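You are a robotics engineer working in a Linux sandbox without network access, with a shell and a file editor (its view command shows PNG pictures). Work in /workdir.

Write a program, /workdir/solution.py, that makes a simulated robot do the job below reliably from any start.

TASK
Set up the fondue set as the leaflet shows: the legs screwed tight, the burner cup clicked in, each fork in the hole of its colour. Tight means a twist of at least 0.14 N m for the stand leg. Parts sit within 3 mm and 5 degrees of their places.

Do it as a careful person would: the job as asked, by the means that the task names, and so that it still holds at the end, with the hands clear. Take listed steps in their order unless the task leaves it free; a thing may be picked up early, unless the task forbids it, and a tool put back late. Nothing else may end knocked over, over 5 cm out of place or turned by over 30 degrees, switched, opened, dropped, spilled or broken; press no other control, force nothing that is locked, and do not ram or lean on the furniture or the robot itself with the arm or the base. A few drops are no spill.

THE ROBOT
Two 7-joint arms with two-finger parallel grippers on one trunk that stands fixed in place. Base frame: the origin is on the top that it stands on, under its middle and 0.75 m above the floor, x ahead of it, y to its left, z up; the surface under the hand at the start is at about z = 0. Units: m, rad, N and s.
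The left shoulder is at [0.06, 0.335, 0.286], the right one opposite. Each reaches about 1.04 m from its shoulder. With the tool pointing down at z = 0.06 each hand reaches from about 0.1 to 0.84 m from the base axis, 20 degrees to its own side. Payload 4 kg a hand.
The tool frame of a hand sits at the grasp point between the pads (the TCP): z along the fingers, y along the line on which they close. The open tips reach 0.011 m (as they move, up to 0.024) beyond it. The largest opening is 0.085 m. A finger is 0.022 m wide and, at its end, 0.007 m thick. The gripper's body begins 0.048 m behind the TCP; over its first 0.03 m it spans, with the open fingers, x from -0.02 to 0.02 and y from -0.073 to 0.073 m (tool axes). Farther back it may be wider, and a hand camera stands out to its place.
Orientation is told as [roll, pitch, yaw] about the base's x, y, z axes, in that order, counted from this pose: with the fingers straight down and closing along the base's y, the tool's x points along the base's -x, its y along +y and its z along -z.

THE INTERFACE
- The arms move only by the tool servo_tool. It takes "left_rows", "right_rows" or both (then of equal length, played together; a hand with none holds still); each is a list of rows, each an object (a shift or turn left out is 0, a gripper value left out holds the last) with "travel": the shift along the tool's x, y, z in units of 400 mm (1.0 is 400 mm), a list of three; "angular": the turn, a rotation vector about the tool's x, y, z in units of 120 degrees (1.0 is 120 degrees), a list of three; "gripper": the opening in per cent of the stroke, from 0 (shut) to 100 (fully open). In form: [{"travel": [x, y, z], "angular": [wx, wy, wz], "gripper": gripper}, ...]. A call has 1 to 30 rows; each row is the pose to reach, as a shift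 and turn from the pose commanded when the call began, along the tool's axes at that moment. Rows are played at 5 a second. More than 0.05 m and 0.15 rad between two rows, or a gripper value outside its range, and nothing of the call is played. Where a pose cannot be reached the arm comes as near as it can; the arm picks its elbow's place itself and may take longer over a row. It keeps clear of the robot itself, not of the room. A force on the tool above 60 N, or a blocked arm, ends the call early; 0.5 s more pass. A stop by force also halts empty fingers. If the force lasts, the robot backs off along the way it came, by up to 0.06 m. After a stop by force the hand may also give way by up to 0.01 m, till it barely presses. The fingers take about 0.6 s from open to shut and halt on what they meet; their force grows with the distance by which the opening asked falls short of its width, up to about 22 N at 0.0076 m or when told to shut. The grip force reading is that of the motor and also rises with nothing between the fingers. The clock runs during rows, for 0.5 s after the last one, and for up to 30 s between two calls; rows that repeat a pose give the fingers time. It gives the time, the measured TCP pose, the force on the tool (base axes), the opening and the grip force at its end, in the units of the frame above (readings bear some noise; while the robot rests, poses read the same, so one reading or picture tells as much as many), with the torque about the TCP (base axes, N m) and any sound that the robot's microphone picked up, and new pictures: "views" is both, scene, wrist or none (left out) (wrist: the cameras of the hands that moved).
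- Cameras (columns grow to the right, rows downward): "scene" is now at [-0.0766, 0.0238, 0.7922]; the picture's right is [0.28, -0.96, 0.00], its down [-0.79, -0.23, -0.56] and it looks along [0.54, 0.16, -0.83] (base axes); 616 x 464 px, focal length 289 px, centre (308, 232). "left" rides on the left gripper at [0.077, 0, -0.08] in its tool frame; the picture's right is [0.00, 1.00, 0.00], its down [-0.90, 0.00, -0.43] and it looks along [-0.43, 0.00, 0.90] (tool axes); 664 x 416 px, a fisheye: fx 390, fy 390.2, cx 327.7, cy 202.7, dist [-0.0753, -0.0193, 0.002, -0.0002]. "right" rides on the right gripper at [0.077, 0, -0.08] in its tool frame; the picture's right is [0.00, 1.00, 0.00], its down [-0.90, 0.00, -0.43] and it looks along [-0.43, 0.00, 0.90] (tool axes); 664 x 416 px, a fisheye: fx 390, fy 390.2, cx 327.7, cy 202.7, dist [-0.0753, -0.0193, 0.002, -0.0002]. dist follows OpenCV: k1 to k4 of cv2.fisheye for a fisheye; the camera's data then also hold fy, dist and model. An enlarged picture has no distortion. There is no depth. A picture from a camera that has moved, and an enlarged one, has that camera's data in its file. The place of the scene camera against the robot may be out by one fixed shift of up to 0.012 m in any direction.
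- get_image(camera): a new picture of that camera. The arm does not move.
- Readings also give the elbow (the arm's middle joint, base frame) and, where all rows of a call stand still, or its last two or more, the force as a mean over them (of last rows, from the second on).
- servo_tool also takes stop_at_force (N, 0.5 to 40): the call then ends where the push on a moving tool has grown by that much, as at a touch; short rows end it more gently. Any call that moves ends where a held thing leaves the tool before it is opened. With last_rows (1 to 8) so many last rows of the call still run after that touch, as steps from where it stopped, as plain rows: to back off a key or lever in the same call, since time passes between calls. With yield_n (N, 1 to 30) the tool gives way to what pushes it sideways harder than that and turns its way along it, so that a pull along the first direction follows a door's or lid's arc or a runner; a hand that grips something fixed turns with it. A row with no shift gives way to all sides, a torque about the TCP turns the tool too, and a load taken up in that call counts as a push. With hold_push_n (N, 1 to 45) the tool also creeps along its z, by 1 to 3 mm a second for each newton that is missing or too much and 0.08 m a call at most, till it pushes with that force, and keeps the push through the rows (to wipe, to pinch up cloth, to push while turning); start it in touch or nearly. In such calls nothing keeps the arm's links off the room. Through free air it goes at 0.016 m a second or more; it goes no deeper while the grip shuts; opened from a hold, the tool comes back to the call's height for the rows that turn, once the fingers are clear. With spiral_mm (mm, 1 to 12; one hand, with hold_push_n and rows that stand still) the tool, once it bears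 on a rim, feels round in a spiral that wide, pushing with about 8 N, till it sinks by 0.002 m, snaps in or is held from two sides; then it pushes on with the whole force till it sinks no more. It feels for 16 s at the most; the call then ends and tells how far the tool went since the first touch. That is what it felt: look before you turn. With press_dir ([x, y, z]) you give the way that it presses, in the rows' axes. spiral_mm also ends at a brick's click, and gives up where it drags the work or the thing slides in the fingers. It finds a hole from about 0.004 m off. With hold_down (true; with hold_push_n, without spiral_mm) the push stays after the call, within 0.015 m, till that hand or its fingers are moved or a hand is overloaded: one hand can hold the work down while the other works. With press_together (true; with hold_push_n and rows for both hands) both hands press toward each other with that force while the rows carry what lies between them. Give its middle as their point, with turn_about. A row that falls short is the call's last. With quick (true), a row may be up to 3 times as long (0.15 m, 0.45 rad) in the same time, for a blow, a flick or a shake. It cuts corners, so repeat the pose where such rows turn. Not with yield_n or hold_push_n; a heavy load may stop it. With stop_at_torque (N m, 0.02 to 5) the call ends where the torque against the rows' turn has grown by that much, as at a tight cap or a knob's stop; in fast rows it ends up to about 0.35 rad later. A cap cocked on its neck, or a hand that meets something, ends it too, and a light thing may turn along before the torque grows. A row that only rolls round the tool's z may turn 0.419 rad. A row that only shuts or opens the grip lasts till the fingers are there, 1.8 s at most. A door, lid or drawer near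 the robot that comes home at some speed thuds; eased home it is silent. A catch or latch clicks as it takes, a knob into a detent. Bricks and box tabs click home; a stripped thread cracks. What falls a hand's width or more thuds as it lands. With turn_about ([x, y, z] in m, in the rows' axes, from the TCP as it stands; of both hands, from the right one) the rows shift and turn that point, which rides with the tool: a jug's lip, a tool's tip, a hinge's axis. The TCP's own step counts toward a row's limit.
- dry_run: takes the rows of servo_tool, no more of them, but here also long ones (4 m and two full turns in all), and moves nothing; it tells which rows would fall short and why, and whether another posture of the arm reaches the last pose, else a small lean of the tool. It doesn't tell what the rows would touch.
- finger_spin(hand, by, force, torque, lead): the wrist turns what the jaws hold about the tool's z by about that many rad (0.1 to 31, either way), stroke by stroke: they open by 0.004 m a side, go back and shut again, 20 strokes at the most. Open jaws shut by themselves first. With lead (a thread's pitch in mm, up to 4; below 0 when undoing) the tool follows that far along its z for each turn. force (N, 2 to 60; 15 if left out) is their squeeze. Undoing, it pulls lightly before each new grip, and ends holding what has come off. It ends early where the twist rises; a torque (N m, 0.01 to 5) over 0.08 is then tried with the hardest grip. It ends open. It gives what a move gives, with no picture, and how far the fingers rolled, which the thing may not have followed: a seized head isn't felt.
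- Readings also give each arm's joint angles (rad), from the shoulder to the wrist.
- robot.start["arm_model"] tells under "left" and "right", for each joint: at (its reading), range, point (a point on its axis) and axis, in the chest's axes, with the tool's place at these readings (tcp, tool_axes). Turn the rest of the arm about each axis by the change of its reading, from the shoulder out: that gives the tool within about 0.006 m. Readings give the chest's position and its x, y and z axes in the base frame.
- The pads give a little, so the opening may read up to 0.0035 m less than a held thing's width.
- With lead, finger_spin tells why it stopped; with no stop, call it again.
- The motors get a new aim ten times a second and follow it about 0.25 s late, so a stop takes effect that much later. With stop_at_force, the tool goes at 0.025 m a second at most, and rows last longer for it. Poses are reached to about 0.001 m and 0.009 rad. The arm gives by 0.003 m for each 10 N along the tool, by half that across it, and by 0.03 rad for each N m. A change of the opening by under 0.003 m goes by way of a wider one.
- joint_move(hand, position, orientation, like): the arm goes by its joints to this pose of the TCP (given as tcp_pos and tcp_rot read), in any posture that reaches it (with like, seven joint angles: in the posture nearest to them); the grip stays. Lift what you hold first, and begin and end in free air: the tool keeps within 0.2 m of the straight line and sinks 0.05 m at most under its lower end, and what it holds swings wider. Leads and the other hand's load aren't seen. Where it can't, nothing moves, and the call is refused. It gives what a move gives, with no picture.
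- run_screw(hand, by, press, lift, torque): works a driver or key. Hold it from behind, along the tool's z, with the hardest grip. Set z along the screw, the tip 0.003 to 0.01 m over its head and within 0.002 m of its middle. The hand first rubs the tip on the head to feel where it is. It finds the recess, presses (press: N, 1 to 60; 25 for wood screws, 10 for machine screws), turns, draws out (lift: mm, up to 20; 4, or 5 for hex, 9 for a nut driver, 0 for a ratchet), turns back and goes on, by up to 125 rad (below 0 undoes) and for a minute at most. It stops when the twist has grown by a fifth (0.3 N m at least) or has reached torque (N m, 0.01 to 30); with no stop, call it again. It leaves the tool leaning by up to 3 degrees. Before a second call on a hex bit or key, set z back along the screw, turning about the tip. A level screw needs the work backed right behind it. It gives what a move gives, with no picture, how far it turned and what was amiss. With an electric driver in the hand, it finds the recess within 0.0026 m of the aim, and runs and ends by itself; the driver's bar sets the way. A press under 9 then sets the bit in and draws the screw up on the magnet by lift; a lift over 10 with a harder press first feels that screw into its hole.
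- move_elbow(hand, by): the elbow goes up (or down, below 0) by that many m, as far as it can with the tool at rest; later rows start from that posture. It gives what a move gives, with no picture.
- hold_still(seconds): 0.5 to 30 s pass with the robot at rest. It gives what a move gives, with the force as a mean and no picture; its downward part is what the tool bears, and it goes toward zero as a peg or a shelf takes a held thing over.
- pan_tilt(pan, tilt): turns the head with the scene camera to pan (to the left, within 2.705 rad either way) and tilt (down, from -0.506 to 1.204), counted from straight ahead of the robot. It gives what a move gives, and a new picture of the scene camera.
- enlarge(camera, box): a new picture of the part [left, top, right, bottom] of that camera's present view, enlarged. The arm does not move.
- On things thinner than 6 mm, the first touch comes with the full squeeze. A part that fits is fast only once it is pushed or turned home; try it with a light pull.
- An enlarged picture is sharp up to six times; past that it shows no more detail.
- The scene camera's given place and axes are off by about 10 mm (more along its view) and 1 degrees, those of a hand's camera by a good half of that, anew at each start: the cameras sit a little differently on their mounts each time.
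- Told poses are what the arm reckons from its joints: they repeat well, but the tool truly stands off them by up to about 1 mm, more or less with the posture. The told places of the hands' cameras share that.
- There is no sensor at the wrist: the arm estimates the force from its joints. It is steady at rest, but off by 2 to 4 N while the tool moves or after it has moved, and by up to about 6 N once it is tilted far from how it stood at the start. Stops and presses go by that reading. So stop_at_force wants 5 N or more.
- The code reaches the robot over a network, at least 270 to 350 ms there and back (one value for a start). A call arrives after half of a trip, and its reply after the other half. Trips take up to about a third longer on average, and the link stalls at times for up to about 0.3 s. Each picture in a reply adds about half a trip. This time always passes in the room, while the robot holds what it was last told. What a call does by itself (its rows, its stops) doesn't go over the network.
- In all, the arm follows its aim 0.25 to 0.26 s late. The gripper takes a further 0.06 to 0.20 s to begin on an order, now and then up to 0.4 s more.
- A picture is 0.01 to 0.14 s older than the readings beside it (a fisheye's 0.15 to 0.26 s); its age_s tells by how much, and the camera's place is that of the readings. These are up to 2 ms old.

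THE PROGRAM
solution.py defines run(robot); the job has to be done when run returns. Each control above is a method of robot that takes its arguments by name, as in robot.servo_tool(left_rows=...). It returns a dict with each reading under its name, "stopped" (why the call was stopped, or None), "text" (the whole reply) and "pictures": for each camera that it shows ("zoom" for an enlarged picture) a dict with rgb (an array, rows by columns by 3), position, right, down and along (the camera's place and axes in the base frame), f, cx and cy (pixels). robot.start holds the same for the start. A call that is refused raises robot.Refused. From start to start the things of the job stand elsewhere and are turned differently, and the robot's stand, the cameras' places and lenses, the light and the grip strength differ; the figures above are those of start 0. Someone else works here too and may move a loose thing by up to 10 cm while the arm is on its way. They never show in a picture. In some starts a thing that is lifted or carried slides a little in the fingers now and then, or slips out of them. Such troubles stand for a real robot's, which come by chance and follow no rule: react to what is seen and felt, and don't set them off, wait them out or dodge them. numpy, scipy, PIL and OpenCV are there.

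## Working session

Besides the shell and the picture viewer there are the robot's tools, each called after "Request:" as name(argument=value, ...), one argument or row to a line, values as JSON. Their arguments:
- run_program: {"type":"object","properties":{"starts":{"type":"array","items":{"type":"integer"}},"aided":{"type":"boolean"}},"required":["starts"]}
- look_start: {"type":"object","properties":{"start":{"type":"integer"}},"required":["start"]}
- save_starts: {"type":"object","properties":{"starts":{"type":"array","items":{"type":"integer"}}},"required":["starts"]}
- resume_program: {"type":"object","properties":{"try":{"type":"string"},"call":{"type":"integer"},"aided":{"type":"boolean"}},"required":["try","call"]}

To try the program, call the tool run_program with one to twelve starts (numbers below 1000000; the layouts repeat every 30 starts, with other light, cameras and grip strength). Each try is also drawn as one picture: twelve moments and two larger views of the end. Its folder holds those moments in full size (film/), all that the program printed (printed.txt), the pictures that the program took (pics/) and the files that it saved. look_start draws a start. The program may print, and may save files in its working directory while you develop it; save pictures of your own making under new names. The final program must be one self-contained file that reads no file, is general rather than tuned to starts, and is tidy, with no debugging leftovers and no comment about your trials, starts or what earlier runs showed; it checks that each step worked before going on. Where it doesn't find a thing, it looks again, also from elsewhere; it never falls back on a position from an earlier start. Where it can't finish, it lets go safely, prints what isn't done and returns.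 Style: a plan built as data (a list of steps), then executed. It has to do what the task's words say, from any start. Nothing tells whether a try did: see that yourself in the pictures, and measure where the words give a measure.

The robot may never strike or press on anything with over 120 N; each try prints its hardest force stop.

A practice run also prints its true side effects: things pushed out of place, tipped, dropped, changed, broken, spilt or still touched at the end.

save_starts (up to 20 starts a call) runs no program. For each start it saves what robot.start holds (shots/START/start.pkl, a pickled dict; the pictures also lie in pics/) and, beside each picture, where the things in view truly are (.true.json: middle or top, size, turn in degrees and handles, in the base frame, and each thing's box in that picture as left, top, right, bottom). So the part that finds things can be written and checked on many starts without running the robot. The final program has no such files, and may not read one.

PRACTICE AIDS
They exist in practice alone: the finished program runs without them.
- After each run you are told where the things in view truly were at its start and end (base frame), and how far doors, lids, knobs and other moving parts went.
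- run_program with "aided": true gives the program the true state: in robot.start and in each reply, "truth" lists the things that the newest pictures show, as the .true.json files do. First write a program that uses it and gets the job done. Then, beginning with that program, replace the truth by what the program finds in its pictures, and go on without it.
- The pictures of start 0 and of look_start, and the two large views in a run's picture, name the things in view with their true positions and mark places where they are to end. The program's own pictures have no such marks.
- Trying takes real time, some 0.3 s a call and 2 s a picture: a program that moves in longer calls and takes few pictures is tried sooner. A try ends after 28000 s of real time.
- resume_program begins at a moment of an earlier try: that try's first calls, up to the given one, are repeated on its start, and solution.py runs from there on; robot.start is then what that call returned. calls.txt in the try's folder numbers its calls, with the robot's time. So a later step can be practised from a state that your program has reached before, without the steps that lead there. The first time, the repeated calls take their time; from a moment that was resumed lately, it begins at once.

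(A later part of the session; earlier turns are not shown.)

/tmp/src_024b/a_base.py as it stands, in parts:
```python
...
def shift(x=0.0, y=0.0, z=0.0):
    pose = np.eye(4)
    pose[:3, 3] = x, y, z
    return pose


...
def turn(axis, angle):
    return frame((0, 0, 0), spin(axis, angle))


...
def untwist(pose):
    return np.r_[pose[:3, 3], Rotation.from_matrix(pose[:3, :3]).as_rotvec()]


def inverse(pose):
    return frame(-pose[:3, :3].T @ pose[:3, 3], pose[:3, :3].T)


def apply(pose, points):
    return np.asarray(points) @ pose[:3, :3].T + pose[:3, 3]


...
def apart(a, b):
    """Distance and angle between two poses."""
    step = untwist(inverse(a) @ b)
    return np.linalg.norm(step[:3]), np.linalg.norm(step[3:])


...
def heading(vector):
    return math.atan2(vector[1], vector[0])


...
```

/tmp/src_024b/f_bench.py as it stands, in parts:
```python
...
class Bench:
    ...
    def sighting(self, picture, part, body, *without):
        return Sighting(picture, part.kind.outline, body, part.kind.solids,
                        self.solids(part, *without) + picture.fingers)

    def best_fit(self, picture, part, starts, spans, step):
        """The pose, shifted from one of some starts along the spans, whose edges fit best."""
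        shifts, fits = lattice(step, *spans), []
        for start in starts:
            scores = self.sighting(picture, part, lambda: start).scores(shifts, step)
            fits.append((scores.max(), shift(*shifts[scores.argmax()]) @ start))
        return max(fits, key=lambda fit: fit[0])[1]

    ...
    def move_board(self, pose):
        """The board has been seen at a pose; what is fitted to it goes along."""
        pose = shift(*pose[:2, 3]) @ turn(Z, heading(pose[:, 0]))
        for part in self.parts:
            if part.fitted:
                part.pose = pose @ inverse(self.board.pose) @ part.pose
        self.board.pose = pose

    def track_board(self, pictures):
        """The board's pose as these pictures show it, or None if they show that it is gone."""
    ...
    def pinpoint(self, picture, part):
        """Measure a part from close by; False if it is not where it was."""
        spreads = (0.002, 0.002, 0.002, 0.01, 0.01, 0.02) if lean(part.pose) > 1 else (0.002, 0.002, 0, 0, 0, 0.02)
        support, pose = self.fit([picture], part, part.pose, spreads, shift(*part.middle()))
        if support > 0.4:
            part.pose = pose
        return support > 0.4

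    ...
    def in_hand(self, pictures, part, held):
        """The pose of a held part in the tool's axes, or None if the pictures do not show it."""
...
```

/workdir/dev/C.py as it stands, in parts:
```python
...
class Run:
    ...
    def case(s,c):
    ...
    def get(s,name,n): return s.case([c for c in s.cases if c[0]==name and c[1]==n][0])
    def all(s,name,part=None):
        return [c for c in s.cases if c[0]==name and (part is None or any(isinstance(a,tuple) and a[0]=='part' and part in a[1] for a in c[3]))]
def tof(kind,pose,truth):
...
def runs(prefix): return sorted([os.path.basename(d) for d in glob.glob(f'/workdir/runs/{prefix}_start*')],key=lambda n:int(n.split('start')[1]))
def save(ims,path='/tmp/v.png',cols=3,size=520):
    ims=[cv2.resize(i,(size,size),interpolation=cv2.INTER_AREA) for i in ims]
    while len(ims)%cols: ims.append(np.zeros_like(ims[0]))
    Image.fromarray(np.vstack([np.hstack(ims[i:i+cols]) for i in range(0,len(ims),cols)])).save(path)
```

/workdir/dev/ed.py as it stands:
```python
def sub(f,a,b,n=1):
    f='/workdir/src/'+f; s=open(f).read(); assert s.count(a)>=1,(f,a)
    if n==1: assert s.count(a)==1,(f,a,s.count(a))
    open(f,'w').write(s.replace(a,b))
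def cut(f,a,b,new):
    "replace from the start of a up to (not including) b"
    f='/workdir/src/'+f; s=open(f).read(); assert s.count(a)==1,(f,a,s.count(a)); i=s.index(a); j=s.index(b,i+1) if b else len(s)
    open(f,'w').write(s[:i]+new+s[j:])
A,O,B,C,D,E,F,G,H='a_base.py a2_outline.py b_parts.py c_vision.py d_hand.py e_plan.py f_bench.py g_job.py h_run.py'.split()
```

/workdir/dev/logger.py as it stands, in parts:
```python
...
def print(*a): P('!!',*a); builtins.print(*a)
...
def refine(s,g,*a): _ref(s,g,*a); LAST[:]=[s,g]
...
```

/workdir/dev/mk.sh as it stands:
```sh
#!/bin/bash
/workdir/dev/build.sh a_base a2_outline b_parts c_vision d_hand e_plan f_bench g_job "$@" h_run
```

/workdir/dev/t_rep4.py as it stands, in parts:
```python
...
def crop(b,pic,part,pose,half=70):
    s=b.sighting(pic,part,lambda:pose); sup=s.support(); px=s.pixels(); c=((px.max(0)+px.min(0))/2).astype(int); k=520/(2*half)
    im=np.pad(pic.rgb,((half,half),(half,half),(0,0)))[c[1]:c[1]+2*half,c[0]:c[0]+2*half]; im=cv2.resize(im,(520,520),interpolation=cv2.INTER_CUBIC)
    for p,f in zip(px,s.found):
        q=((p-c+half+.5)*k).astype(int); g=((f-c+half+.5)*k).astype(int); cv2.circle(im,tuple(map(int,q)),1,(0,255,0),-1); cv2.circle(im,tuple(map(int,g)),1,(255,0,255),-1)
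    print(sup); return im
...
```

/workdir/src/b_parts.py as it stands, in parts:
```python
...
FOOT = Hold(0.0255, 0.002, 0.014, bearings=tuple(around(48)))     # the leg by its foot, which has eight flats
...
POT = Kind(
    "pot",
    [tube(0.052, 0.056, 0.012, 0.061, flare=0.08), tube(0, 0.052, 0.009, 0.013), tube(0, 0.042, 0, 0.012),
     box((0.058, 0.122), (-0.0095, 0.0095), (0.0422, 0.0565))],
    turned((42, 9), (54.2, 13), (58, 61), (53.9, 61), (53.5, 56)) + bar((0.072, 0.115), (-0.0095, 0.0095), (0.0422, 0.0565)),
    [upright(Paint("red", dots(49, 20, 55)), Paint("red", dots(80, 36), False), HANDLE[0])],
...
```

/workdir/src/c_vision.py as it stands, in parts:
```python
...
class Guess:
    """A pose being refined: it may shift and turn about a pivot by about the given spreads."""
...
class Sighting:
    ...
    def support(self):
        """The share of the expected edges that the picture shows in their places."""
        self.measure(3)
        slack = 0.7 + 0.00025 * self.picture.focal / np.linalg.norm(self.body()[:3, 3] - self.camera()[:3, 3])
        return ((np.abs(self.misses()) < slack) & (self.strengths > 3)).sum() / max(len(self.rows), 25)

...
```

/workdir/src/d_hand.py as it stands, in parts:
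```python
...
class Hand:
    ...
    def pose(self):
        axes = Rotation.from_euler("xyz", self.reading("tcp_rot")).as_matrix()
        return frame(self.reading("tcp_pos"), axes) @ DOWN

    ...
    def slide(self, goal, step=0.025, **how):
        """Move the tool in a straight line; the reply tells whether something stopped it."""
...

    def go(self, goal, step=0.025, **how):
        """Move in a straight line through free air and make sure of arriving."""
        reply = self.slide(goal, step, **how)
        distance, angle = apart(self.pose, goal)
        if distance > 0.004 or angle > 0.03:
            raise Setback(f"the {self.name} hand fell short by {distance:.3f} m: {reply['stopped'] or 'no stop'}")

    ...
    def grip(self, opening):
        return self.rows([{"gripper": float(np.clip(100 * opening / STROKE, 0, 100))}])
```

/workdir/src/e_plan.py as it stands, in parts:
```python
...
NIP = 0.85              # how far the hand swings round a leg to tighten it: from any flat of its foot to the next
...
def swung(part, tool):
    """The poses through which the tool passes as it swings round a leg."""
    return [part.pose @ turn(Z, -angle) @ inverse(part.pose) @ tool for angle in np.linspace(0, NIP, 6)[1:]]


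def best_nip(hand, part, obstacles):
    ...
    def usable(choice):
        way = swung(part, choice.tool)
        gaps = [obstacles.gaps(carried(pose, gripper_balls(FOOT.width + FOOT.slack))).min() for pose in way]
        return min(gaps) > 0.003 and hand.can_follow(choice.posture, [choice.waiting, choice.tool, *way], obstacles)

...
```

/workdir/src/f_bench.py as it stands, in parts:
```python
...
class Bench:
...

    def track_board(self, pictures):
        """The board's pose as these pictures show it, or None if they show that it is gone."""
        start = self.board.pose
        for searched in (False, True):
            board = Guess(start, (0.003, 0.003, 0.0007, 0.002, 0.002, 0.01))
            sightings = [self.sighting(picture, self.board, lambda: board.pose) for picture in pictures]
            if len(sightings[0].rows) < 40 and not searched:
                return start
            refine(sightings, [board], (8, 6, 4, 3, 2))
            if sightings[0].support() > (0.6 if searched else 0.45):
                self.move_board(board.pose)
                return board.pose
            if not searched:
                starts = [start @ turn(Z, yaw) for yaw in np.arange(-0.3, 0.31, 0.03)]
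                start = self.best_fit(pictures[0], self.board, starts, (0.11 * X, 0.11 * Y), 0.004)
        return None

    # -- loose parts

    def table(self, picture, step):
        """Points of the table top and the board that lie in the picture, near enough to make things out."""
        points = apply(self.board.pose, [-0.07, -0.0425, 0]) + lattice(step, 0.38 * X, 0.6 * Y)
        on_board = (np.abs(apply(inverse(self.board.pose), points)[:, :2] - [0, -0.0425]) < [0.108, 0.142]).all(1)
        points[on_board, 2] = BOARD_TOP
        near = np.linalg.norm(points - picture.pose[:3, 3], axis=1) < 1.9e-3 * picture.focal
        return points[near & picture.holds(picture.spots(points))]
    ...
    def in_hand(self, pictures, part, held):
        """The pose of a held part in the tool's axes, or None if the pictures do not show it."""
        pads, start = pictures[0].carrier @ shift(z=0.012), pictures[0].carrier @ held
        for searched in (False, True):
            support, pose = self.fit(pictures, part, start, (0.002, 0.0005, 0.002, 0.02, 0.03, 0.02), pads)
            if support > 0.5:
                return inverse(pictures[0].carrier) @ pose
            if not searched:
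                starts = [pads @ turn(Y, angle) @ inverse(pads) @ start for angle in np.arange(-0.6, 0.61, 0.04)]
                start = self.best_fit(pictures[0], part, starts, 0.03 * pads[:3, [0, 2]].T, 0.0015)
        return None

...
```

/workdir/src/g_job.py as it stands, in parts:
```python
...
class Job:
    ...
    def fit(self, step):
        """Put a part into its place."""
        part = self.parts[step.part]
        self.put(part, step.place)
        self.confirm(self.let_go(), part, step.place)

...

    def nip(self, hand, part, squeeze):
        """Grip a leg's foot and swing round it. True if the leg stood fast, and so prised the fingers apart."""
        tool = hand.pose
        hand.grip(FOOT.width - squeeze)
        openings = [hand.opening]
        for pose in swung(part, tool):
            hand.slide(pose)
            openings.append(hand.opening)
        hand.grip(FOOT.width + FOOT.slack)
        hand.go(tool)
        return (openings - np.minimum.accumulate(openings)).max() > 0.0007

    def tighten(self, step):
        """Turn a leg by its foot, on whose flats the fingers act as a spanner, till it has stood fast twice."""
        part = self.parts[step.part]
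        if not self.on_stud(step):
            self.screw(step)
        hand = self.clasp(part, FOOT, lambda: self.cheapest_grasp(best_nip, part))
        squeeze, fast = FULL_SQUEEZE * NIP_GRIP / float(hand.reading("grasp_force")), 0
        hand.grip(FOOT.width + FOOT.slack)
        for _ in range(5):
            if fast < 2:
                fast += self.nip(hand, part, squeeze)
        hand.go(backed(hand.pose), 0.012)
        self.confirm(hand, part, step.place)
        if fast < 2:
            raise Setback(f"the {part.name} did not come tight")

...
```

```bash
cd /workdir; cp -r src /tmp/src_025; cd dev; python3 - <<'E'
from ed import *
cut(F,'    def track_board(self, pictures):','    # -- loose parts','''    def track_board(self, pictures):
        """The board's pose as these pictures show it, or None if they show that it is gone."""
        known, found, best = self.board.pose, None, 0.45
        if len(self.sighting(pictures[0], self.board, lambda: known).rows) < 40:
            return known
        for span, step, swing, doubt in ((0, 0.002, 0, 0), (0.016, 0.002, 0.06, 0.03), (0.11, 0.004, 0.3, 0.15)):
            starts = [known @ turn(Z, yaw) for yaw in np.arange(-swing, swing + 0.01, 0.03)]
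            start = self.best_fit(pictures[0], self.board, starts, (span * X, span * Y), step)
            board = Guess(start, (0.003, 0.003, 0.0007, 0.002, 0.002, 0.01))
            sightings = [self.sighting(picture, self.board, lambda: board.pose) for picture in pictures]
            refine(sightings, [board], (8, 6, 4, 3, 2))
            if (support := sightings[0].support() - doubt) > best:
                found, best = board.pose, support
            if best > 0.68:
                break
        if found is not None:
            self.move_board(found)
        return found

''')
cut(G,'    def nip(self, hand, part, squeeze):','    def tighten(','''    def nip(self, hand, part, squeeze):
        """Grip a leg's foot and swing round it. True if the leg stood fast, and so prised the fingers apart."""
        way = swung(part, hand.pose)
        hand.grip(FOOT.width - squeeze)
        openings = [hand.opening]
        for before, after in zip(way, way[1:]):
            hand.nudge(inverse(before) @ after)
            openings.append(hand.opening)
        hand.grip(FOOT.width + FOOT.slack)
        hand.nudge(inverse(way[-1]) @ way[0])
        return (openings - np.minimum.accumulate(openings)).max() > 0.0007

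''')
sub(E,"for angle in np.linspace(0, NIP, 6)[1:]]","for angle in np.linspace(0, NIP, 6)]")
sub(E,"[choice.waiting, choice.tool, *way]","[choice.waiting, *way]")
sub(D,'''    def go(self, goal, step=0.025, **how):''','''    def nudge(self, move):
        """Shift and turn the tool in its own axes, without undoing what it has given way."""
        self.slide(self.pose @ move)

    def go(self, goal, step=0.025, **how):''')
E
./mk.sh logger; cat S.py | head -20
cat > t_tb4.py <<'E'
from C import *
import time
for name,n in [('025_start26',212),('025_start24',532),('025_start26',181),('025_start26',101),('025_start29',263),('025_start21',101),('025_start20',105),('025_start20',102),('025_start3',266),('025_start21',593),('025_start22',662),('025_start24',206),('025_start22',102),('025_start23',308),('025_start26',209),('025_start28',267),('025_start24',704)]:
    r=Run(name); b,a,t=r.get('track_board',n); p0=b.board.pose; t0=time.process_time()
    p=b.track_board(*a); dt=time.process_time()-t0
    tb=[x for x in t if x['name']=='fondue base']
    s=b.sighting(a[0][0],b.board,lambda:p).support() if p is not None else 0
    print(name,n,None if p is None else np.round(untwist(inverse(p0)@p)*[1e3,1e3,1e3,57,57,57],1),'%.2f'%s,'%.1fs'%dt, None if p is None or not tb else np.round((apply(p,[0,-.0429,0])[:2]-tb[0]['centre'][:2])*1e3,1))
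E
python3 t_tb4.py
```

```text
import sys; sys.path.insert(0,'/workdir/dev')
from V import *
from lay import things
for f in ('f_bench',): exec(open(f'/workdir/src/{f}.py').read())
KN={'stand leg':LEG,'burner cup':CUP,'fuel tin':TIN,'burner damper':DAMPER,'pot ring':RING,'fondue pot':POT,'dip crock':CROCK,'fondue lid':LID}
def truth_pose(t):
    k=KN.get(t["name"]) or FORKS[FORK_COLOURS.index(t["name"].split()[0])]; c=np.array(t['centre']); yaw=np.radians(t['yaw'])
    if k in FORKS: return k,shift(*c)@turn(Z,yaw)@turn(X,-np.radians(t['tilt']))@shift(z=-0.0885)
    T=shift(c[0],c[1],t['foot_top_z'][0])@turn(Z,yaw)
    if k is POT: T=T@shift(-0.032)
    if k is RING: T=T@turn(Z,np.pi/2)@shift(-0.0185)
    return k,T
STARTS=(0,3,5,8,10,12,16,19,20,24,27,29)
def survey(s,tags=('survey',)):
    D=pickle.load(open(f'/workdir/runs/016_start{s}/log.pkl','rb')); LN=lenses(shot(s))
    for n,l in LN.items(): l.mount=Guess(D['mounts'][n],[.005]*3+[.01]*3)
    pics=[Picture(e['data'],LN[e['lens']],e['carrier'],e['opening']) for e in D['log'] if e['tag'] in tags]
    T={}
    for e in D['log']:
        for t in e['truth'] or []: T[t['name'],tuple(t['centre'])]=t
025_start26 212 [-0.3  5.1  0.6 -0.   0.  -0.5] 0.95 0.2s None
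025_start24 532 None 0.00 0.5s None
025_start26 181 [-2.1  7.3  0.2 -0.  -0.   1.1] 0.96 0.1s None
025_start26 101 [ 7.5 -4.   0.7  0.   0.1 -0.9] 0.88 0.2s None
025_start29 263 [ 3.4 -2.5  0.4 -0.   0.  -0.7] 0.83 0.1s None
025_start21 101 [ 5.9 -2.8  0.6 -0.   0.1 -0. ] 0.98 0.1s None
025_start20 105 [ 4.7 -4.3  0.7 -0.1 -0.   0.7] 0.88 0.2s None
025_start20 102 [ 4.8 -3.3  0.6 -0.   0.   0.5] 0.95 0.2s None
025_start3 266 [ 4.  -2.4  0.4  0.  -0.  -1.5] 0.91 0.1s None
025_start21 593 [-0.5  0.3 -0.2  0.1 -0.  -0.1] 0.57 1.0s None
025_start22 662 [ 1.4 -1.3 -0.  -0.   0.  -0.3] 0.58 0.9s None
025_start24 206 [-1.8  5.5  0.7 -0.1  0.   0.7] 0.86 0.1s None
025_start22 102 [ 2.9 -1.6  0.3 -0.   0.1 -0. ] 0.85 0.2s None
025_start23 308 [-0.4 -0.1 -0.1 -0.1 -0.1  0.9] 0.65 0.9s None
025_start26 209 [ 0.9  3.5  0.7 -0.  -0.   0.3] 0.91 0.1s None
025_start28 267 [-0.6  0.2  0.5 -0.  -0.   0.1] 0.68 0.9s None
025_start24 704 [ 0.1 -0.5  0.7 -0.  -0.1 -0.1] 0.68 0.9s None
```

```bash
cd /workdir; for r in 025_start22 024_start17 024_start18 025_start3; do echo $r; awk '/== put the pot on/,/== put the crock/' runs/$r/out.txt | grep -v "^ #" | cut -c1-170; done; cat dev/t_pot.py
```

```text
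025_start22
== put the pot on the ring #380 t 1021.5 cpu 29
   choose_carry #380 left cost 1.2 tilt 0.08 at [473.4 341.5   0.0] cpu 0.8 
   review #385 0.92 err [-1.5  0.2 -0.5] lean 0.0/0 yaw 90.6/90.0  0.93/135 0.92/151
   choose_carry #385 left cost 0.8 tilt 0.08 at [472.9 341.1   0.0] cpu 0.3 
   review #388 0.92 err [-1.7  0.3 -0.5] lean 0.0/0 yaw 90.6/90.0  0.92/152 0.92/152
   pinpoint #390 True [ 0.2 -0.3  0.0  0.0  0.0 -0.1] err [-1.3  0.4 -0.5] lean 0.0/0 yaw 90.5/90.0 0.99/146
   in_hand #401 [-2.2  0.3 -4.5 -0.1  1.8  1.3] err [-2.0  0.4 -0.0] lean 1.8/2 yaw 110.6/108.0 0.93/98 0.89/126
   track_board #401 [-0.7  1.3 -0.1  0.0  0.0  0.1] 0.81/253
   in_hand #404 [-0.1  0.0  0.0  0.0  0.1  0.2] err [-2.8  0.2  0.2] lean 0.0/0 yaw 110.3/108.0 0.94/99 0.90/125
   track_board #404 [-0.4 -0.1  0.4  0.1 -0.0  0.0] 0.89/266
   lower #408 short -0.2 F [-1.0  2.4 -1.4] 
   track_board #412 [-0.1  0.2 -0.0  0.0  0.0 -0.0] 0.86/267
   sits #412 True [-0.0 -0.0  0.0 -0.0  0.0 -0.0] err [-0.9  1.1  0.4] lean 0.3/0 yaw 106.7/107.0 0.92/154 0.92/154 0.92/154 0.92/154
== put the crock into the pot #412 t 1067.4 cpu 31
024_start17
== put the pot on the ring #349 t 913.8 cpu 29
   choose_carry #349 left cost 1.0 tilt 0.08 at [543.1 240.5   0.0] cpu 0.5 
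   review #353 0.90 err [-0.5  0.2 -0.5] lean 0.0/0 yaw 147.9/148.0  0.90/151 0.90/151
   pinpoint #355 True [-0.1  0.0  0.0  0.0  0.0  0.1] err [-0.5  0.1 -0.5] lean 0.0/0 yaw 148.1/148.0 1.00/124
   in_hand #366 [-1.6  0.1 -0.9  0.6  0.6  0.4] err [-1.2 -0.6  0.1] lean 0.9/1 yaw 110.6/109.0 0.89/97 0.91/117
   track_board #366 [ 0.4 -0.3  0.2  0.0 -0.0 -0.1] 0.91/242
   in_hand #369 [-0.0  0.0  0.0  0.0  0.0  0.0] err [-1.2  0.3  0.9] lean 0.2/0 yaw 110.0/108.0 0.91/96 0.91/116
   track_board #369 [-0.5  0.1 -0.0  0.0  0.0  0.1] 0.91/215
   lower #373 short 0.2 F [-1.5  2.0 -1.8] 
   track_board #377 [ 0.1 -0.1  0.2 -0.0  0.0 -0.0] 0.91/267
   sits #377 True [ 0.0 -0.0  0.0 -0.0 -0.0  0.6] err [-0.2  0.0  0.3] lean 0.1/0 yaw 108.7/108.0 0.97/152 0.96/152 0.97/152 0.95/152
== put the crock into the pot #377 t 953.4 cpu 30
024_start18
== put the pot on the ring #407 t 1019.1 cpu 33
   choose_carry #407 left cost 1.2 tilt 0.08 at [451.5 463.7   0.0] cpu 0.6 
   review #411 0.96 err [-0.3  0.2 -0.5] lean 0.0/0 yaw 5.9/6.0  0.96/155 0.96/155
   pinpoint #413 True [ 0.6  0.4  0.0  0.0  0.0 -0.1] err [ 0.3  0.7 -0.5] lean 0.0/0 yaw 5.8/6.0 0.95/147
   in_hand #424 [-2.8 -1.1 -5.0 -0.6  2.2  3.0] err [-2.1 -0.5 -0.2] lean 2.3/2 yaw 113.2/110.0 0.80/129 0.82/135
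   track_board #424 [ 0.3  0.1  0.1  0.0 -0.0 -0.1] 0.72/53
   in_hand #427 [-0.1  0.0 -0.0  0.0  0.1 -0.1] err [-1.4 -0.7 -0.3] lean 0.1/0 yaw 109.9/107.0 0.80/128 0.82/134
   track_board #427 [-0.3  0.2  0.1  0.0 -0.0 -0.1] 0.85/98
   lower #431 short -0.1 F [-0.6  0.7 -0.7] 
   track_board #435 [-0.5  0.2  0.2 -0.0  0.0  0.2] 0.86/192
   sits #435 False [ 0.0  0.0  0.0  0.0 -0.0 -0.5] err [-0.2  0.5  0.1] lean 0.1/0 yaw 106.4/107.0 0.85/149 0.89/149 0.97/150 0.95/150
   track_board #438 [ 0.1 -0.1  0.6  0.0 -0.0 -0.0] 0.86/291
   sits #438 False [ 0.0  0.0  0.0  0.0 -0.0  0.2] err [-0.2  0.3  0.0] lean 0.1/0 yaw 106.6/107.0 0.87/137 0.85/137 0.99/137 0.91/137
   track_board #441 [ 0.2 -0.3  0.2  0.0 -0.0 -0.1] 0.86/264
   sits #441 False [ 0.0 -0.0  0.0 -0.0 -0.0 -0.0] err [-0.0  0.0 -0.2] lean 0.1/0 yaw 106.4/107.0 0.98/137 0.91/137 0.98/137 0.91/137
!! Setback (put the pot on the ring): the pot does not sit in its place.
   choose_carry #441 left cost 0.7 tilt 0.08 at [394.0  90.3 105.3] cpu 0.7 
   review #444 0.75 err [ 0.1  0.3 -0.2] lean 0.1/0 yaw 106.6/107.0  0.96/145
   pinpoint #446 True [-0.0  0.7 -0.0 -0.0  0.0  0.2] err [-0.7  0.1 -0.2] lean 0.1/0 yaw 106.9/107.0 0.94/131
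   in_hand #457 [-0.3  1.0 -0.6  0.2 -0.4 -0.3] err [-0.9  0.2  0.5] lean 0.4/0 yaw 109.7/108.0 0.96/92 0.95/107
   track_board #457 [ 0.2  0.1  0.3 -0.0 -0.0  0.1] 0.87/113
   in_hand #460 [ 0.0 -0.0 -0.0 -0.0 -0.0 -0.1] err [-0.8 -0.6  0.2] lean 0.2/0 yaw 110.1/108.0 0.98/93 0.96/108
   track_board #460 [-0.8 -0.0  0.5 -0.0  0.0  0.1] 0.84/75
   lower #464 short -0.2 F [ 0.7  0.1 -2.4] 
   track_board #468 [ 0.6  0.0  0.3  0.0 -0.0 -0.1] 0.89/240
   sits #468 False [-0.4  0.2  0.1 -0.1 -0.1 -1.7] err [-0.3  0.5 -0.2] lean 0.1/0 yaw 108.4/108.0 0.97/143 0.97/143
   track_board #471 [ 0.1 -0.2  0.2  0.0 -0.0 -0.0] 0.87/265
   sits #471 True [-0.0  0.0 -0.0  0.0  0.0 -0.0] err [ 0.1  0.4 -0.5] lean 0.1/0 yaw 107.8/108.0 0.89/131 0.97/131 0.89/131 0.97/131
== put the crock into the pot #471 t 1121.0 cpu 36
025_start3
== put the pot on the ring #391 t 1013.6 cpu 32
   choose_carry #391 right cost 1.0 tilt 0.08 at [451.0  49.1   0.0] cpu 0.8 
   review #394 0.99 err [-0.5 -0.2 -0.5] lean 0.0/0 yaw 81.2/82.0  0.99/155 0.99/155
   pinpoint #396 True [-0.1  0.0  0.0  0.0  0.0 -0.5] err [-0.2 -0.3 -0.5] lean 0.0/0 yaw 80.7/82.0 0.58/158
   in_hand #407 [-1.0 -1.1 -1.6 -0.8  0.4  1.5] err [-0.6 -0.6 -0.4] lean 1.1/1 yaw 109.8/111.0 0.93/120 0.87/142
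   track_board #407 [-0.3  0.3 -0.1  0.0 -0.0 -0.4] 0.81/74
   in_hand #410 [-0.0 -0.1  0.1 -0.0  0.0  0.0] err [-0.6 -0.9  0.1] lean 0.3/0 yaw 108.8/109.0 0.93/122 0.85/143
   track_board #410 [-0.5 -0.3 -0.2  0.0  0.0  0.4] 0.78/96
   lower #414 short -0.0 F [-0.7 -0.1 -1.4] 
   track_board #418 [ 0.9  0.1 -0.2 -0.0  0.0 -0.1] 0.86/219
   sits #418 True [-0.0  0.0  0.0  0.0  0.0 -0.0] err [ 0.1 -0.3 -0.5] lean 0.1/0 yaw 108.7/109.0 0.98/156 0.99/156 0.98/156 0.99/156
== put the crock into the pot #418 t 1054.3 cpu 33
from C import *
def e(pose,t):
    tt,d=tof(POT,pose,t); return '%s yaw %+.1f lean %.1f/%s'%(np.round(d,1),(np.degrees(heading(pose[:,0]))-tt['yaw']+180)%360-180,np.degrees(lean(pose)),tt['tilt'])
SP=(0.002, 0.0005, 0.002, 0.02, 0.03, 0.02)
for rn in runs('018'):
    if rn in('018_start12','018_start25'): continue
    r=Run(rn)
    for c in r.all('in_hand','pot'):
        b,a,t=r.case(c); ps,part,held=a
        if part.kind is not POT: continue
        pads=ps[0].carrier@shift(z=.012); st=ps[0].carrier@held
        s,p=b.fit(ps,part,st,SP,10,pads); out=f'{rn[9:]} #{c[1]} {s:.2f} {e(p,t)}'
        s,p=b.fit(ps,part,st,SP,20,pads); out+=f' | r20 {s:.2f} {e(p,t)}'
        m=read_marks(ps,POT.marks,p)
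        if m is not None: s,p=b.fit(ps,part,m,SP,10,pads); out+=f' | marks {s:.2f} {e(p,t)}'
        print(out)
    for c in r.all('sits','pot'):
        b,a,t=r.case(c); ps,part,place=a
        if part.kind is not POT: continue
        bd=b.track_board(ps); sp=(0.002, 0.002, 0.0015, 0.03, 0.03, 0.05); s,p=b.fit(ps,part,bd@place,sp,8); out=f'    sits {s:.2f} {e(p,t)}'
        m=read_marks(ps,POT.marks,p)
        if m is not None: s,p=b.fit(ps,part,m,sp,8); out+=f' | marks {e(m,t)} -> {s:.2f} {e(p,t)}'
        print(out)
```

```bash
cd /workdir/dev; cat t_rep4.py | head -30; cat > t_pot2.py <<'E'
from t_rep4 import *
def ye(pose,t):
    tt,d=tof(POT,pose,t); return (np.degrees(heading(pose[:,0]))-tt['yaw']+180)%360-180
ims=[]
for rn in runs('024')+runs('025'):
    r=Run(rn); out=rn
    for c in r.all('pinpoint','pot'):
        b,a,t=r.case(c)
        if a[1].kind is POT: b.pinpoint(*a); out+=' pin %+.1f'%ye(a[1].pose,t)
    for k,c in enumerate([c for c in r.all('in_hand','pot') if c[3][1][1]=='pot']):
        b,a,t=r.case(c); ps,part,held=a
        h=b.in_hand(*a); p=ps[0].carrier@h
        rows=[b.sighting(q,part,lambda:p).rows for q in ps]
        hb=np.degrees(heading(apply(inverse(p),ps[0].carrier[:3,3][None])[0])); cb=np.degrees(heading(apply(inverse(p),ps[0].pose[:3,3][None])[0]))
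        out+=' | prior %+.1f fit %+.1f handle rows %s'%(ye(ps[0].carrier@held,t),ye(p,t),[int((x[:,0]>.065).sum()) for x in rows])+(' grasp at %.0f cam %.0f'%(hb,cb) if k==0 else '')
        if k==0 and rn in('024_start17','024_start18','025_start22'): ims+= [crop(b,q,part,p,332) for q in ps]
    print(out)
save(ims,cols=2,size=600)
E
python3 t_pot2.py
```

```text
from C import *
ims=[]
def crop(b,pic,part,pose,half=70):
    s=b.sighting(pic,part,lambda:pose); sup=s.support(); px=s.pixels(); c=((px.max(0)+px.min(0))/2).astype(int); k=520/(2*half)
    im=np.pad(pic.rgb,((half,half),(half,half),(0,0)))[c[1]:c[1]+2*half,c[0]:c[0]+2*half]; im=cv2.resize(im,(520,520),interpolation=cv2.INTER_CUBIC)
    for p,f in zip(px,s.found):
        q=((p-c+half+.5)*k).astype(int); g=((f-c+half+.5)*k).astype(int); cv2.circle(im,tuple(map(int,q)),1,(0,255,0),-1); cv2.circle(im,tuple(map(int,g)),1,(255,0,255),-1)
    print(sup); return im
if __name__=='__main__':
  r=Run('018_start10')
  for n,h in ((172,50),(506,90),(441,90)):
    b,a,t=r.get('review',n); b.review(*a); ims.append(crop(b,a[0],a[1],a[1].pose,h)); print(a[0].lens.name,a[0].lens.mount.values*1e3,a[0].focal,a[0].centre,a[0].lens.data['f'])
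  save(ims)
024_start0 pin -0.3 | prior +0.2 fit -0.2 handle rows [1, 20] grasp at -150 cam -97 | prior +0.3 fit +0.4 handle rows [1, 20]
024_start4 pin +0.4 | prior +0.4 fit +0.4 handle rows [0, 0] grasp at 90 cam 145 | prior +0.5 fit +0.6 handle rows [0, 0]
024_start11 pin +0.2 | prior +0.4 fit -0.1 handle rows [0, 24] grasp at -165 cam -113 | prior +0.3 fit +0.3 handle rows [0, 24]
024_start12 pin -0.4 | prior -0.1 fit +0.2 handle rows [0, 23] grasp at -166 cam -112 | prior +0.2 fit +0.2 handle rows [0, 23]
024_start13 pin -2.6 pin -0.4 | prior -0.1 fit -0.0 handle rows [0, 19] grasp at -165 cam -118 | prior -0.0 fit -0.0 handle rows [0, 19]
024_start14 pin -0.2 | prior +1.1 fit +0.4 handle rows [10, 10] grasp at 120 cam 168 | prior -0.1 fit -0.1 handle rows [10, 10]
024_start15 pin -0.1 | prior -2.2 fit -0.7 handle rows [14, 19] grasp at 151 cam -159 | prior +0.2 fit +0.3 handle rows [15, 19]
024_start16 pin -0.4 | prior -0.1 fit +0.1 handle rows [14, 19] grasp at 151 cam -159 | prior +0.0 fit +0.1 handle rows [14, 19]
0.9565217391304348
0.963963963963964
024_start17 pin +0.1 | prior +1.2 fit -0.2 handle rows [5, 5] grasp at 121 cam 168 | prior +1.9 fit +1.9 handle rows [3, 3]
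0.7906976744186046
0.8222222222222222
024_start18 pin -0.2 pin -0.1 | prior +0.2 fit +3.2 handle rows [24, 24] grasp at -93 cam -46 | prior +3.0 fit +2.9 handle rows [24, 24] | prior +2.0 fit +1.7 handle rows [0, 0] | prior +2.2 fit +2.1 handle rows [0, 0]
024_start19 pin -0.3 | prior +1.1 fit +0.3 handle rows [0, 10] grasp at -150 cam -102 | prior +0.3 fit +0.3 handle rows [0, 10]
024_start25 pin -0.5 | prior +0.3 fit -0.4 handle rows [0, 22] grasp at -179 cam -130 | prior -0.8 fit -0.8 handle rows [0, 22]
025_start3 pin -1.3 | prior -2.7 fit -1.2 handle rows [14, 24] grasp at -106 cam -53 | prior -0.2 fit -0.2 handle rows [14, 24]
025_start6 pin -0.2 | prior -1.0 fit +0.1 handle rows [9, 24] grasp at -119 cam -65 | prior -0.1 fit -0.0 handle rows [9, 24]
025_start12 pin +0.4 | prior +0.9 fit +0.7 handle rows [24, 24] grasp at 136 cam -175 | prior -0.0 fit +0.2 handle rows [24, 24]
025_start20 pin +0.1 | prior +0.2 fit -0.0 handle rows [0, 19] grasp at -150 cam -101 | prior -0.1 fit -0.0 handle rows [0, 19]
025_start21 pin -0.3 | prior -1.0 fit +0.5 handle rows [12, 24] grasp at -106 cam -55 | prior +0.4 fit +0.4 handle rows [12, 24] | prior +0.1 fit +0.2 handle rows [12, 24]
0.9285714285714286
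0.8888888888888888
025_start22 pin +0.5 | prior +1.3 fit +2.6 handle rows [4, 21] grasp at 165 cam -149 | prior +2.1 fit +2.3 handle rows [5, 21]
025_start23 pin -1.0 | prior -0.3 fit -1.2 handle rows [0, 11] grasp at -150 cam -101 | prior -1.4 fit -0.6 handle rows [0, 11]
025_start24 pin -0.4 | prior -1.4 fit -0.0 handle rows [8, 24] grasp at -121 cam -68 | prior +0.3 fit +0.4 handle rows [8, 24]
025_start26 pin -0.3 | prior +0.4 fit -0.4 handle rows [24, 24] grasp at -89 cam -40 | prior +0.1 fit +0.0 handle rows [24, 24]
025_start27 pin +0.4 | prior +0.9 fit +0.3 handle rows [1, 22] grasp at -150 cam -98 | prior -0.3 fit -0.3 handle rows [1, 21]
025_start28 pin -0.1 | prior +0.3 fit -0.4 handle rows [0, 10] grasp at -165 cam -118 | prior -0.4 fit -0.4 handle rows [0, 10]
025_start29 pin -0.7 | prior +0.0 fit +0.2 handle rows [12, 24] grasp at -104 cam -57 | prior +0.1 fit +0.1 handle rows [12, 24]
```

View /tmp/v.png

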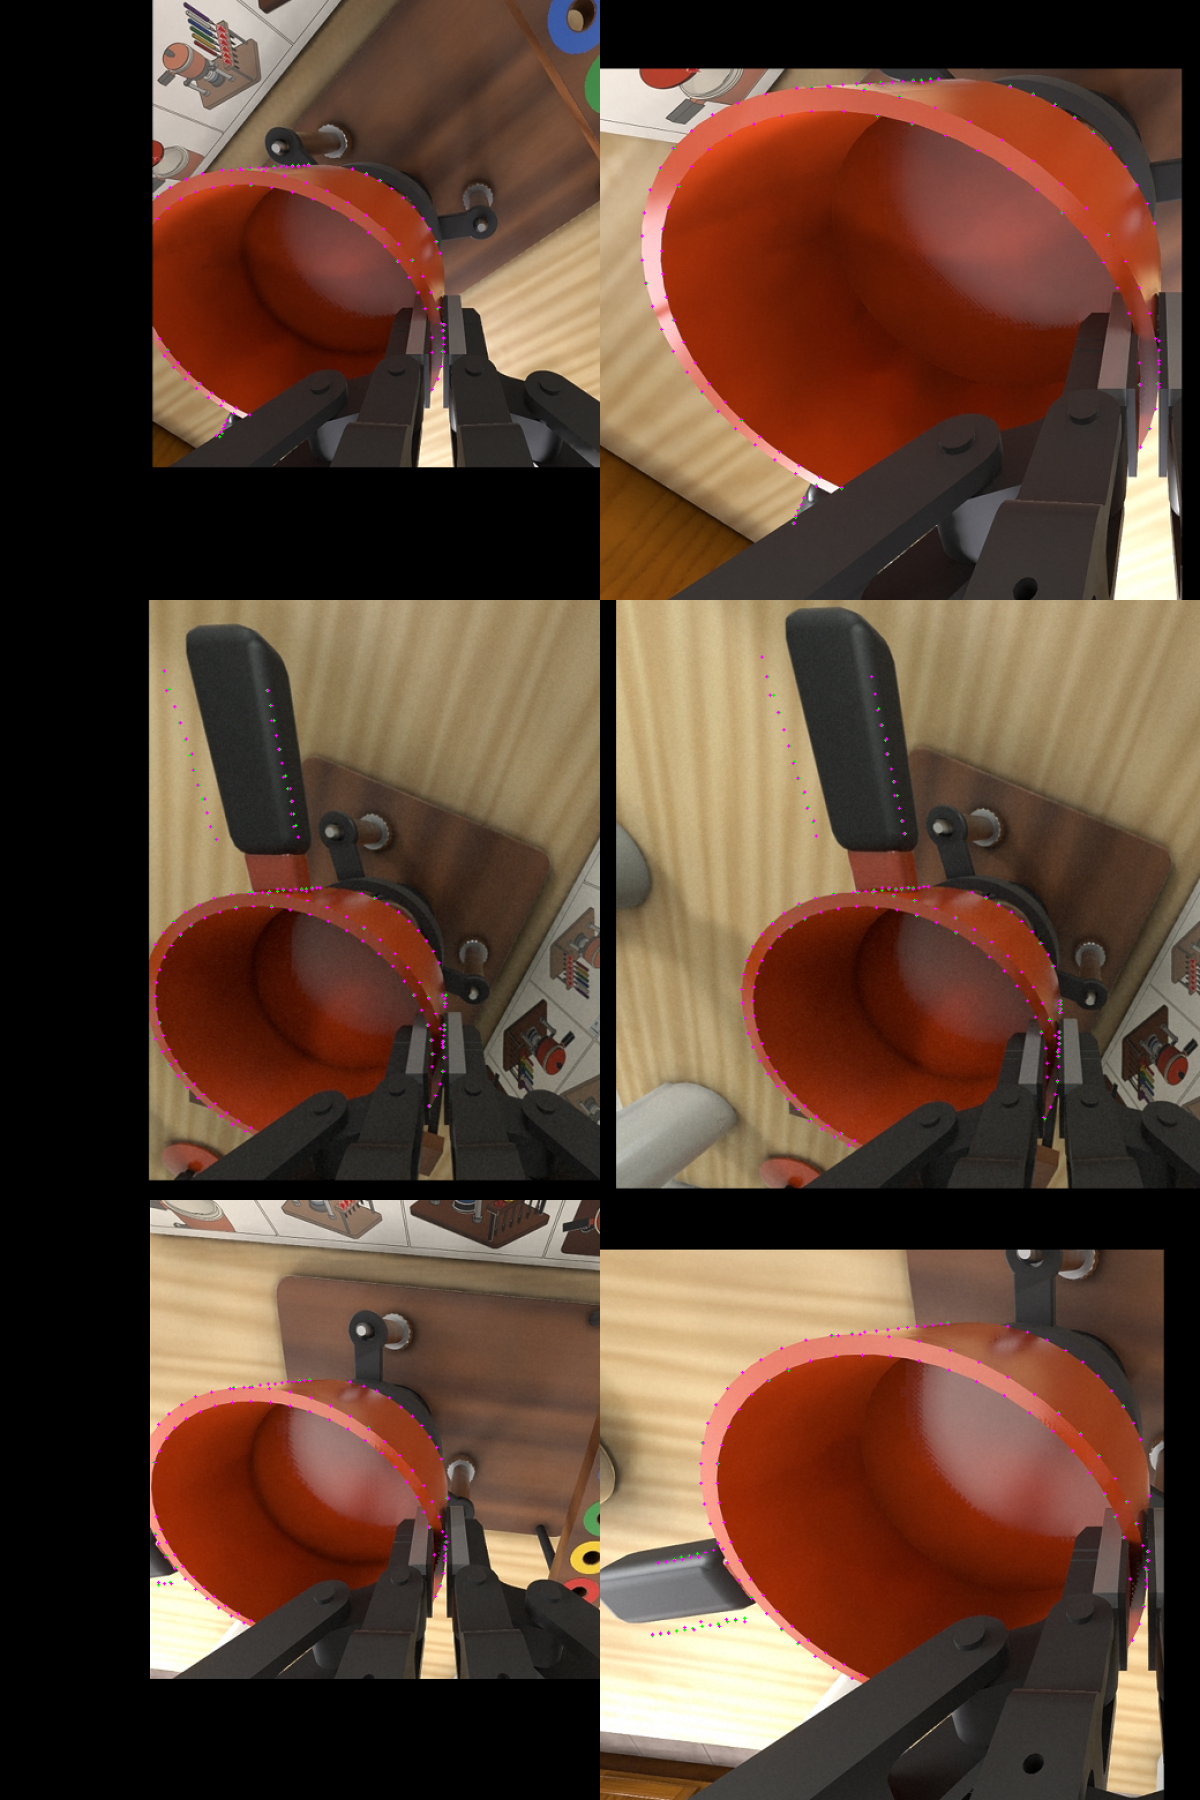

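```bash
cd /workdir/dev; python3 - <<'E'
from ed import *
sub(F,'''        pads, start = pictures[0].carrier @ shift(z=0.012), pictures[0].carrier @ held
        for searched in (False, True):
            support, pose = self.fit(pictures, part, start, (0.002, 0.0005, 0.002, 0.02, 0.03, 0.02), pads)
            if support > 0.5:
                return inverse(pictures[0].carrier) @ pose
''','''        pads, start = pictures[0].carrier @ shift(z=0.012), pictures[0].carrier @ held
        spreads = 0.002, 0.0005, 0.002, 0.02, 0.03, 0.02
        for searched in (False, True):
            support, pose = self.fit(pictures, part, start, spreads, pads)
            if support > 0.5:
                turned = [pose @ turn(Z, yaw) for yaw in (-0.045, 0.045) if part.kind.marks and part.kind.period]
                fits = [(support + 0.03, pose)] + [self.fit(pictures, part, other, spreads, pads) for other in turned]
                return inverse(pictures[0].carrier) @ max(fits, key=lambda fit: fit[0])[1]
''')
E
python3 t_pot2.py | cut -c1-220
```

```text
024_start0 pin -0.3 | prior +0.2 fit -0.2 handle rows [1, 20] grasp at -150 cam -97 | prior +0.3 fit +0.4 handle rows [1, 20]
024_start4 pin +0.4 | prior +0.4 fit +0.4 handle rows [0, 0] grasp at 90 cam 145 | prior +0.5 fit +0.6 handle rows [0, 0]
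024_start11 pin +0.2 | prior +0.4 fit -0.1 handle rows [0, 24] grasp at -165 cam -113 | prior +0.3 fit +0.3 handle rows [0, 24]
024_start12 pin -0.4 | prior -0.1 fit +0.2 handle rows [0, 23] grasp at -166 cam -112 | prior +0.2 fit +0.2 handle rows [0, 23]
024_start13 pin -2.6 pin -0.4 | prior -0.1 fit -0.0 handle rows [0, 19] grasp at -165 cam -118 | prior -0.0 fit -0.0 handle rows [0, 19]
024_start14 pin -0.2 | prior +1.1 fit +0.4 handle rows [10, 10] grasp at 120 cam 168 | prior -0.1 fit -0.1 handle rows [10, 10]
024_start15 pin -0.1 | prior -2.2 fit -0.7 handle rows [14, 19] grasp at 151 cam -159 | prior +0.2 fit +0.3 handle rows [15, 19]
024_start16 pin -0.4 | prior -0.1 fit +0.1 handle rows [14, 19] grasp at 151 cam -159 | prior +0.0 fit +0.1 handle rows [14, 19]
0.9565217391304348
0.963963963963964
024_start17 pin +0.1 | prior +1.2 fit -0.2 handle rows [5, 5] grasp at 121 cam 168 | prior +1.9 fit +1.9 handle rows [3, 3]
0.8984375
0.9097744360902256
024_start18 pin -0.2 pin -0.1 | prior +0.2 fit -0.5 handle rows [24, 24] grasp at -90 cam -43 | prior +3.0 fit -0.7 handle rows [24, 24] | prior +2.0 fit +1.7 handle rows [0, 0] | prior +2.2 fit +2.1 handle rows [0, 0]
024_start19 pin -0.3 | prior +1.1 fit +0.3 handle rows [0, 10] grasp at -150 cam -102 | prior +0.3 fit +0.3 handle rows [0, 10]
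024_start25 pin -0.5 | prior +0.3 fit -0.4 handle rows [0, 22] grasp at -179 cam -130 | prior -0.8 fit -0.8 handle rows [0, 22]
025_start3 pin -1.3 | prior -2.7 fit -1.2 handle rows [14, 24] grasp at -106 cam -53 | prior -0.2 fit -0.2 handle rows [14, 24]
025_start6 pin -0.2 | prior -1.0 fit +0.1 handle rows [9, 24] grasp at -119 cam -65 | prior -0.1 fit -0.0 handle rows [9, 24]
025_start12 pin +0.4 | prior +0.9 fit +0.7 handle rows [24, 24] grasp at 136 cam -175 | prior -0.0 fit +0.2 handle rows [24, 24]
025_start20 pin +0.1 | prior +0.2 fit -0.0 handle rows [0, 19] grasp at -150 cam -101 | prior -0.1 fit -0.0 handle rows [0, 19]
025_start21 pin -0.3 | prior -1.0 fit +0.5 handle rows [12, 24] grasp at -106 cam -55 | prior +0.4 fit +0.4 handle rows [12, 24] | prior +0.1 fit +0.2 handle rows [12, 24]
0.9693877551020408
0.9606299212598425
025_start22 pin +0.5 | prior +1.3 fit -0.2 handle rows [2, 21] grasp at 168 cam -146 | prior +2.1 fit -0.7 handle rows [2, 21]
025_start23 pin -1.0 | prior -0.3 fit -0.4 handle rows [0, 11] grasp at -151 cam -101 | prior -1.4 fit -0.6 handle rows [0, 11]
025_start24 pin -0.4 | prior -1.4 fit -0.0 handle rows [8, 24] grasp at -121 cam -68 | prior +0.3 fit +0.4 handle rows [8, 24]
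025_start26 pin -0.3 | prior +0.4 fit -0.4 handle rows [24, 24] grasp at -89 cam -40 | prior +0.1 fit +0.0 handle rows [24, 24]
025_start27 pin +0.4 | prior +0.9 fit +0.4 handle rows [1, 22] grasp at -150 cam -98 | prior -0.3 fit -0.3 handle rows [1, 21]
025_start28 pin -0.1 | prior +0.3 fit -0.4 handle rows [0, 10] grasp at -165 cam -118 | prior -0.4 fit -0.4 handle rows [0, 10]
025_start29 pin -0.7 | prior +0.0 fit +0.2 handle rows [12, 24] grasp at -104 cam -57 | prior +0.1 fit +0.1 handle rows [12, 24]
```

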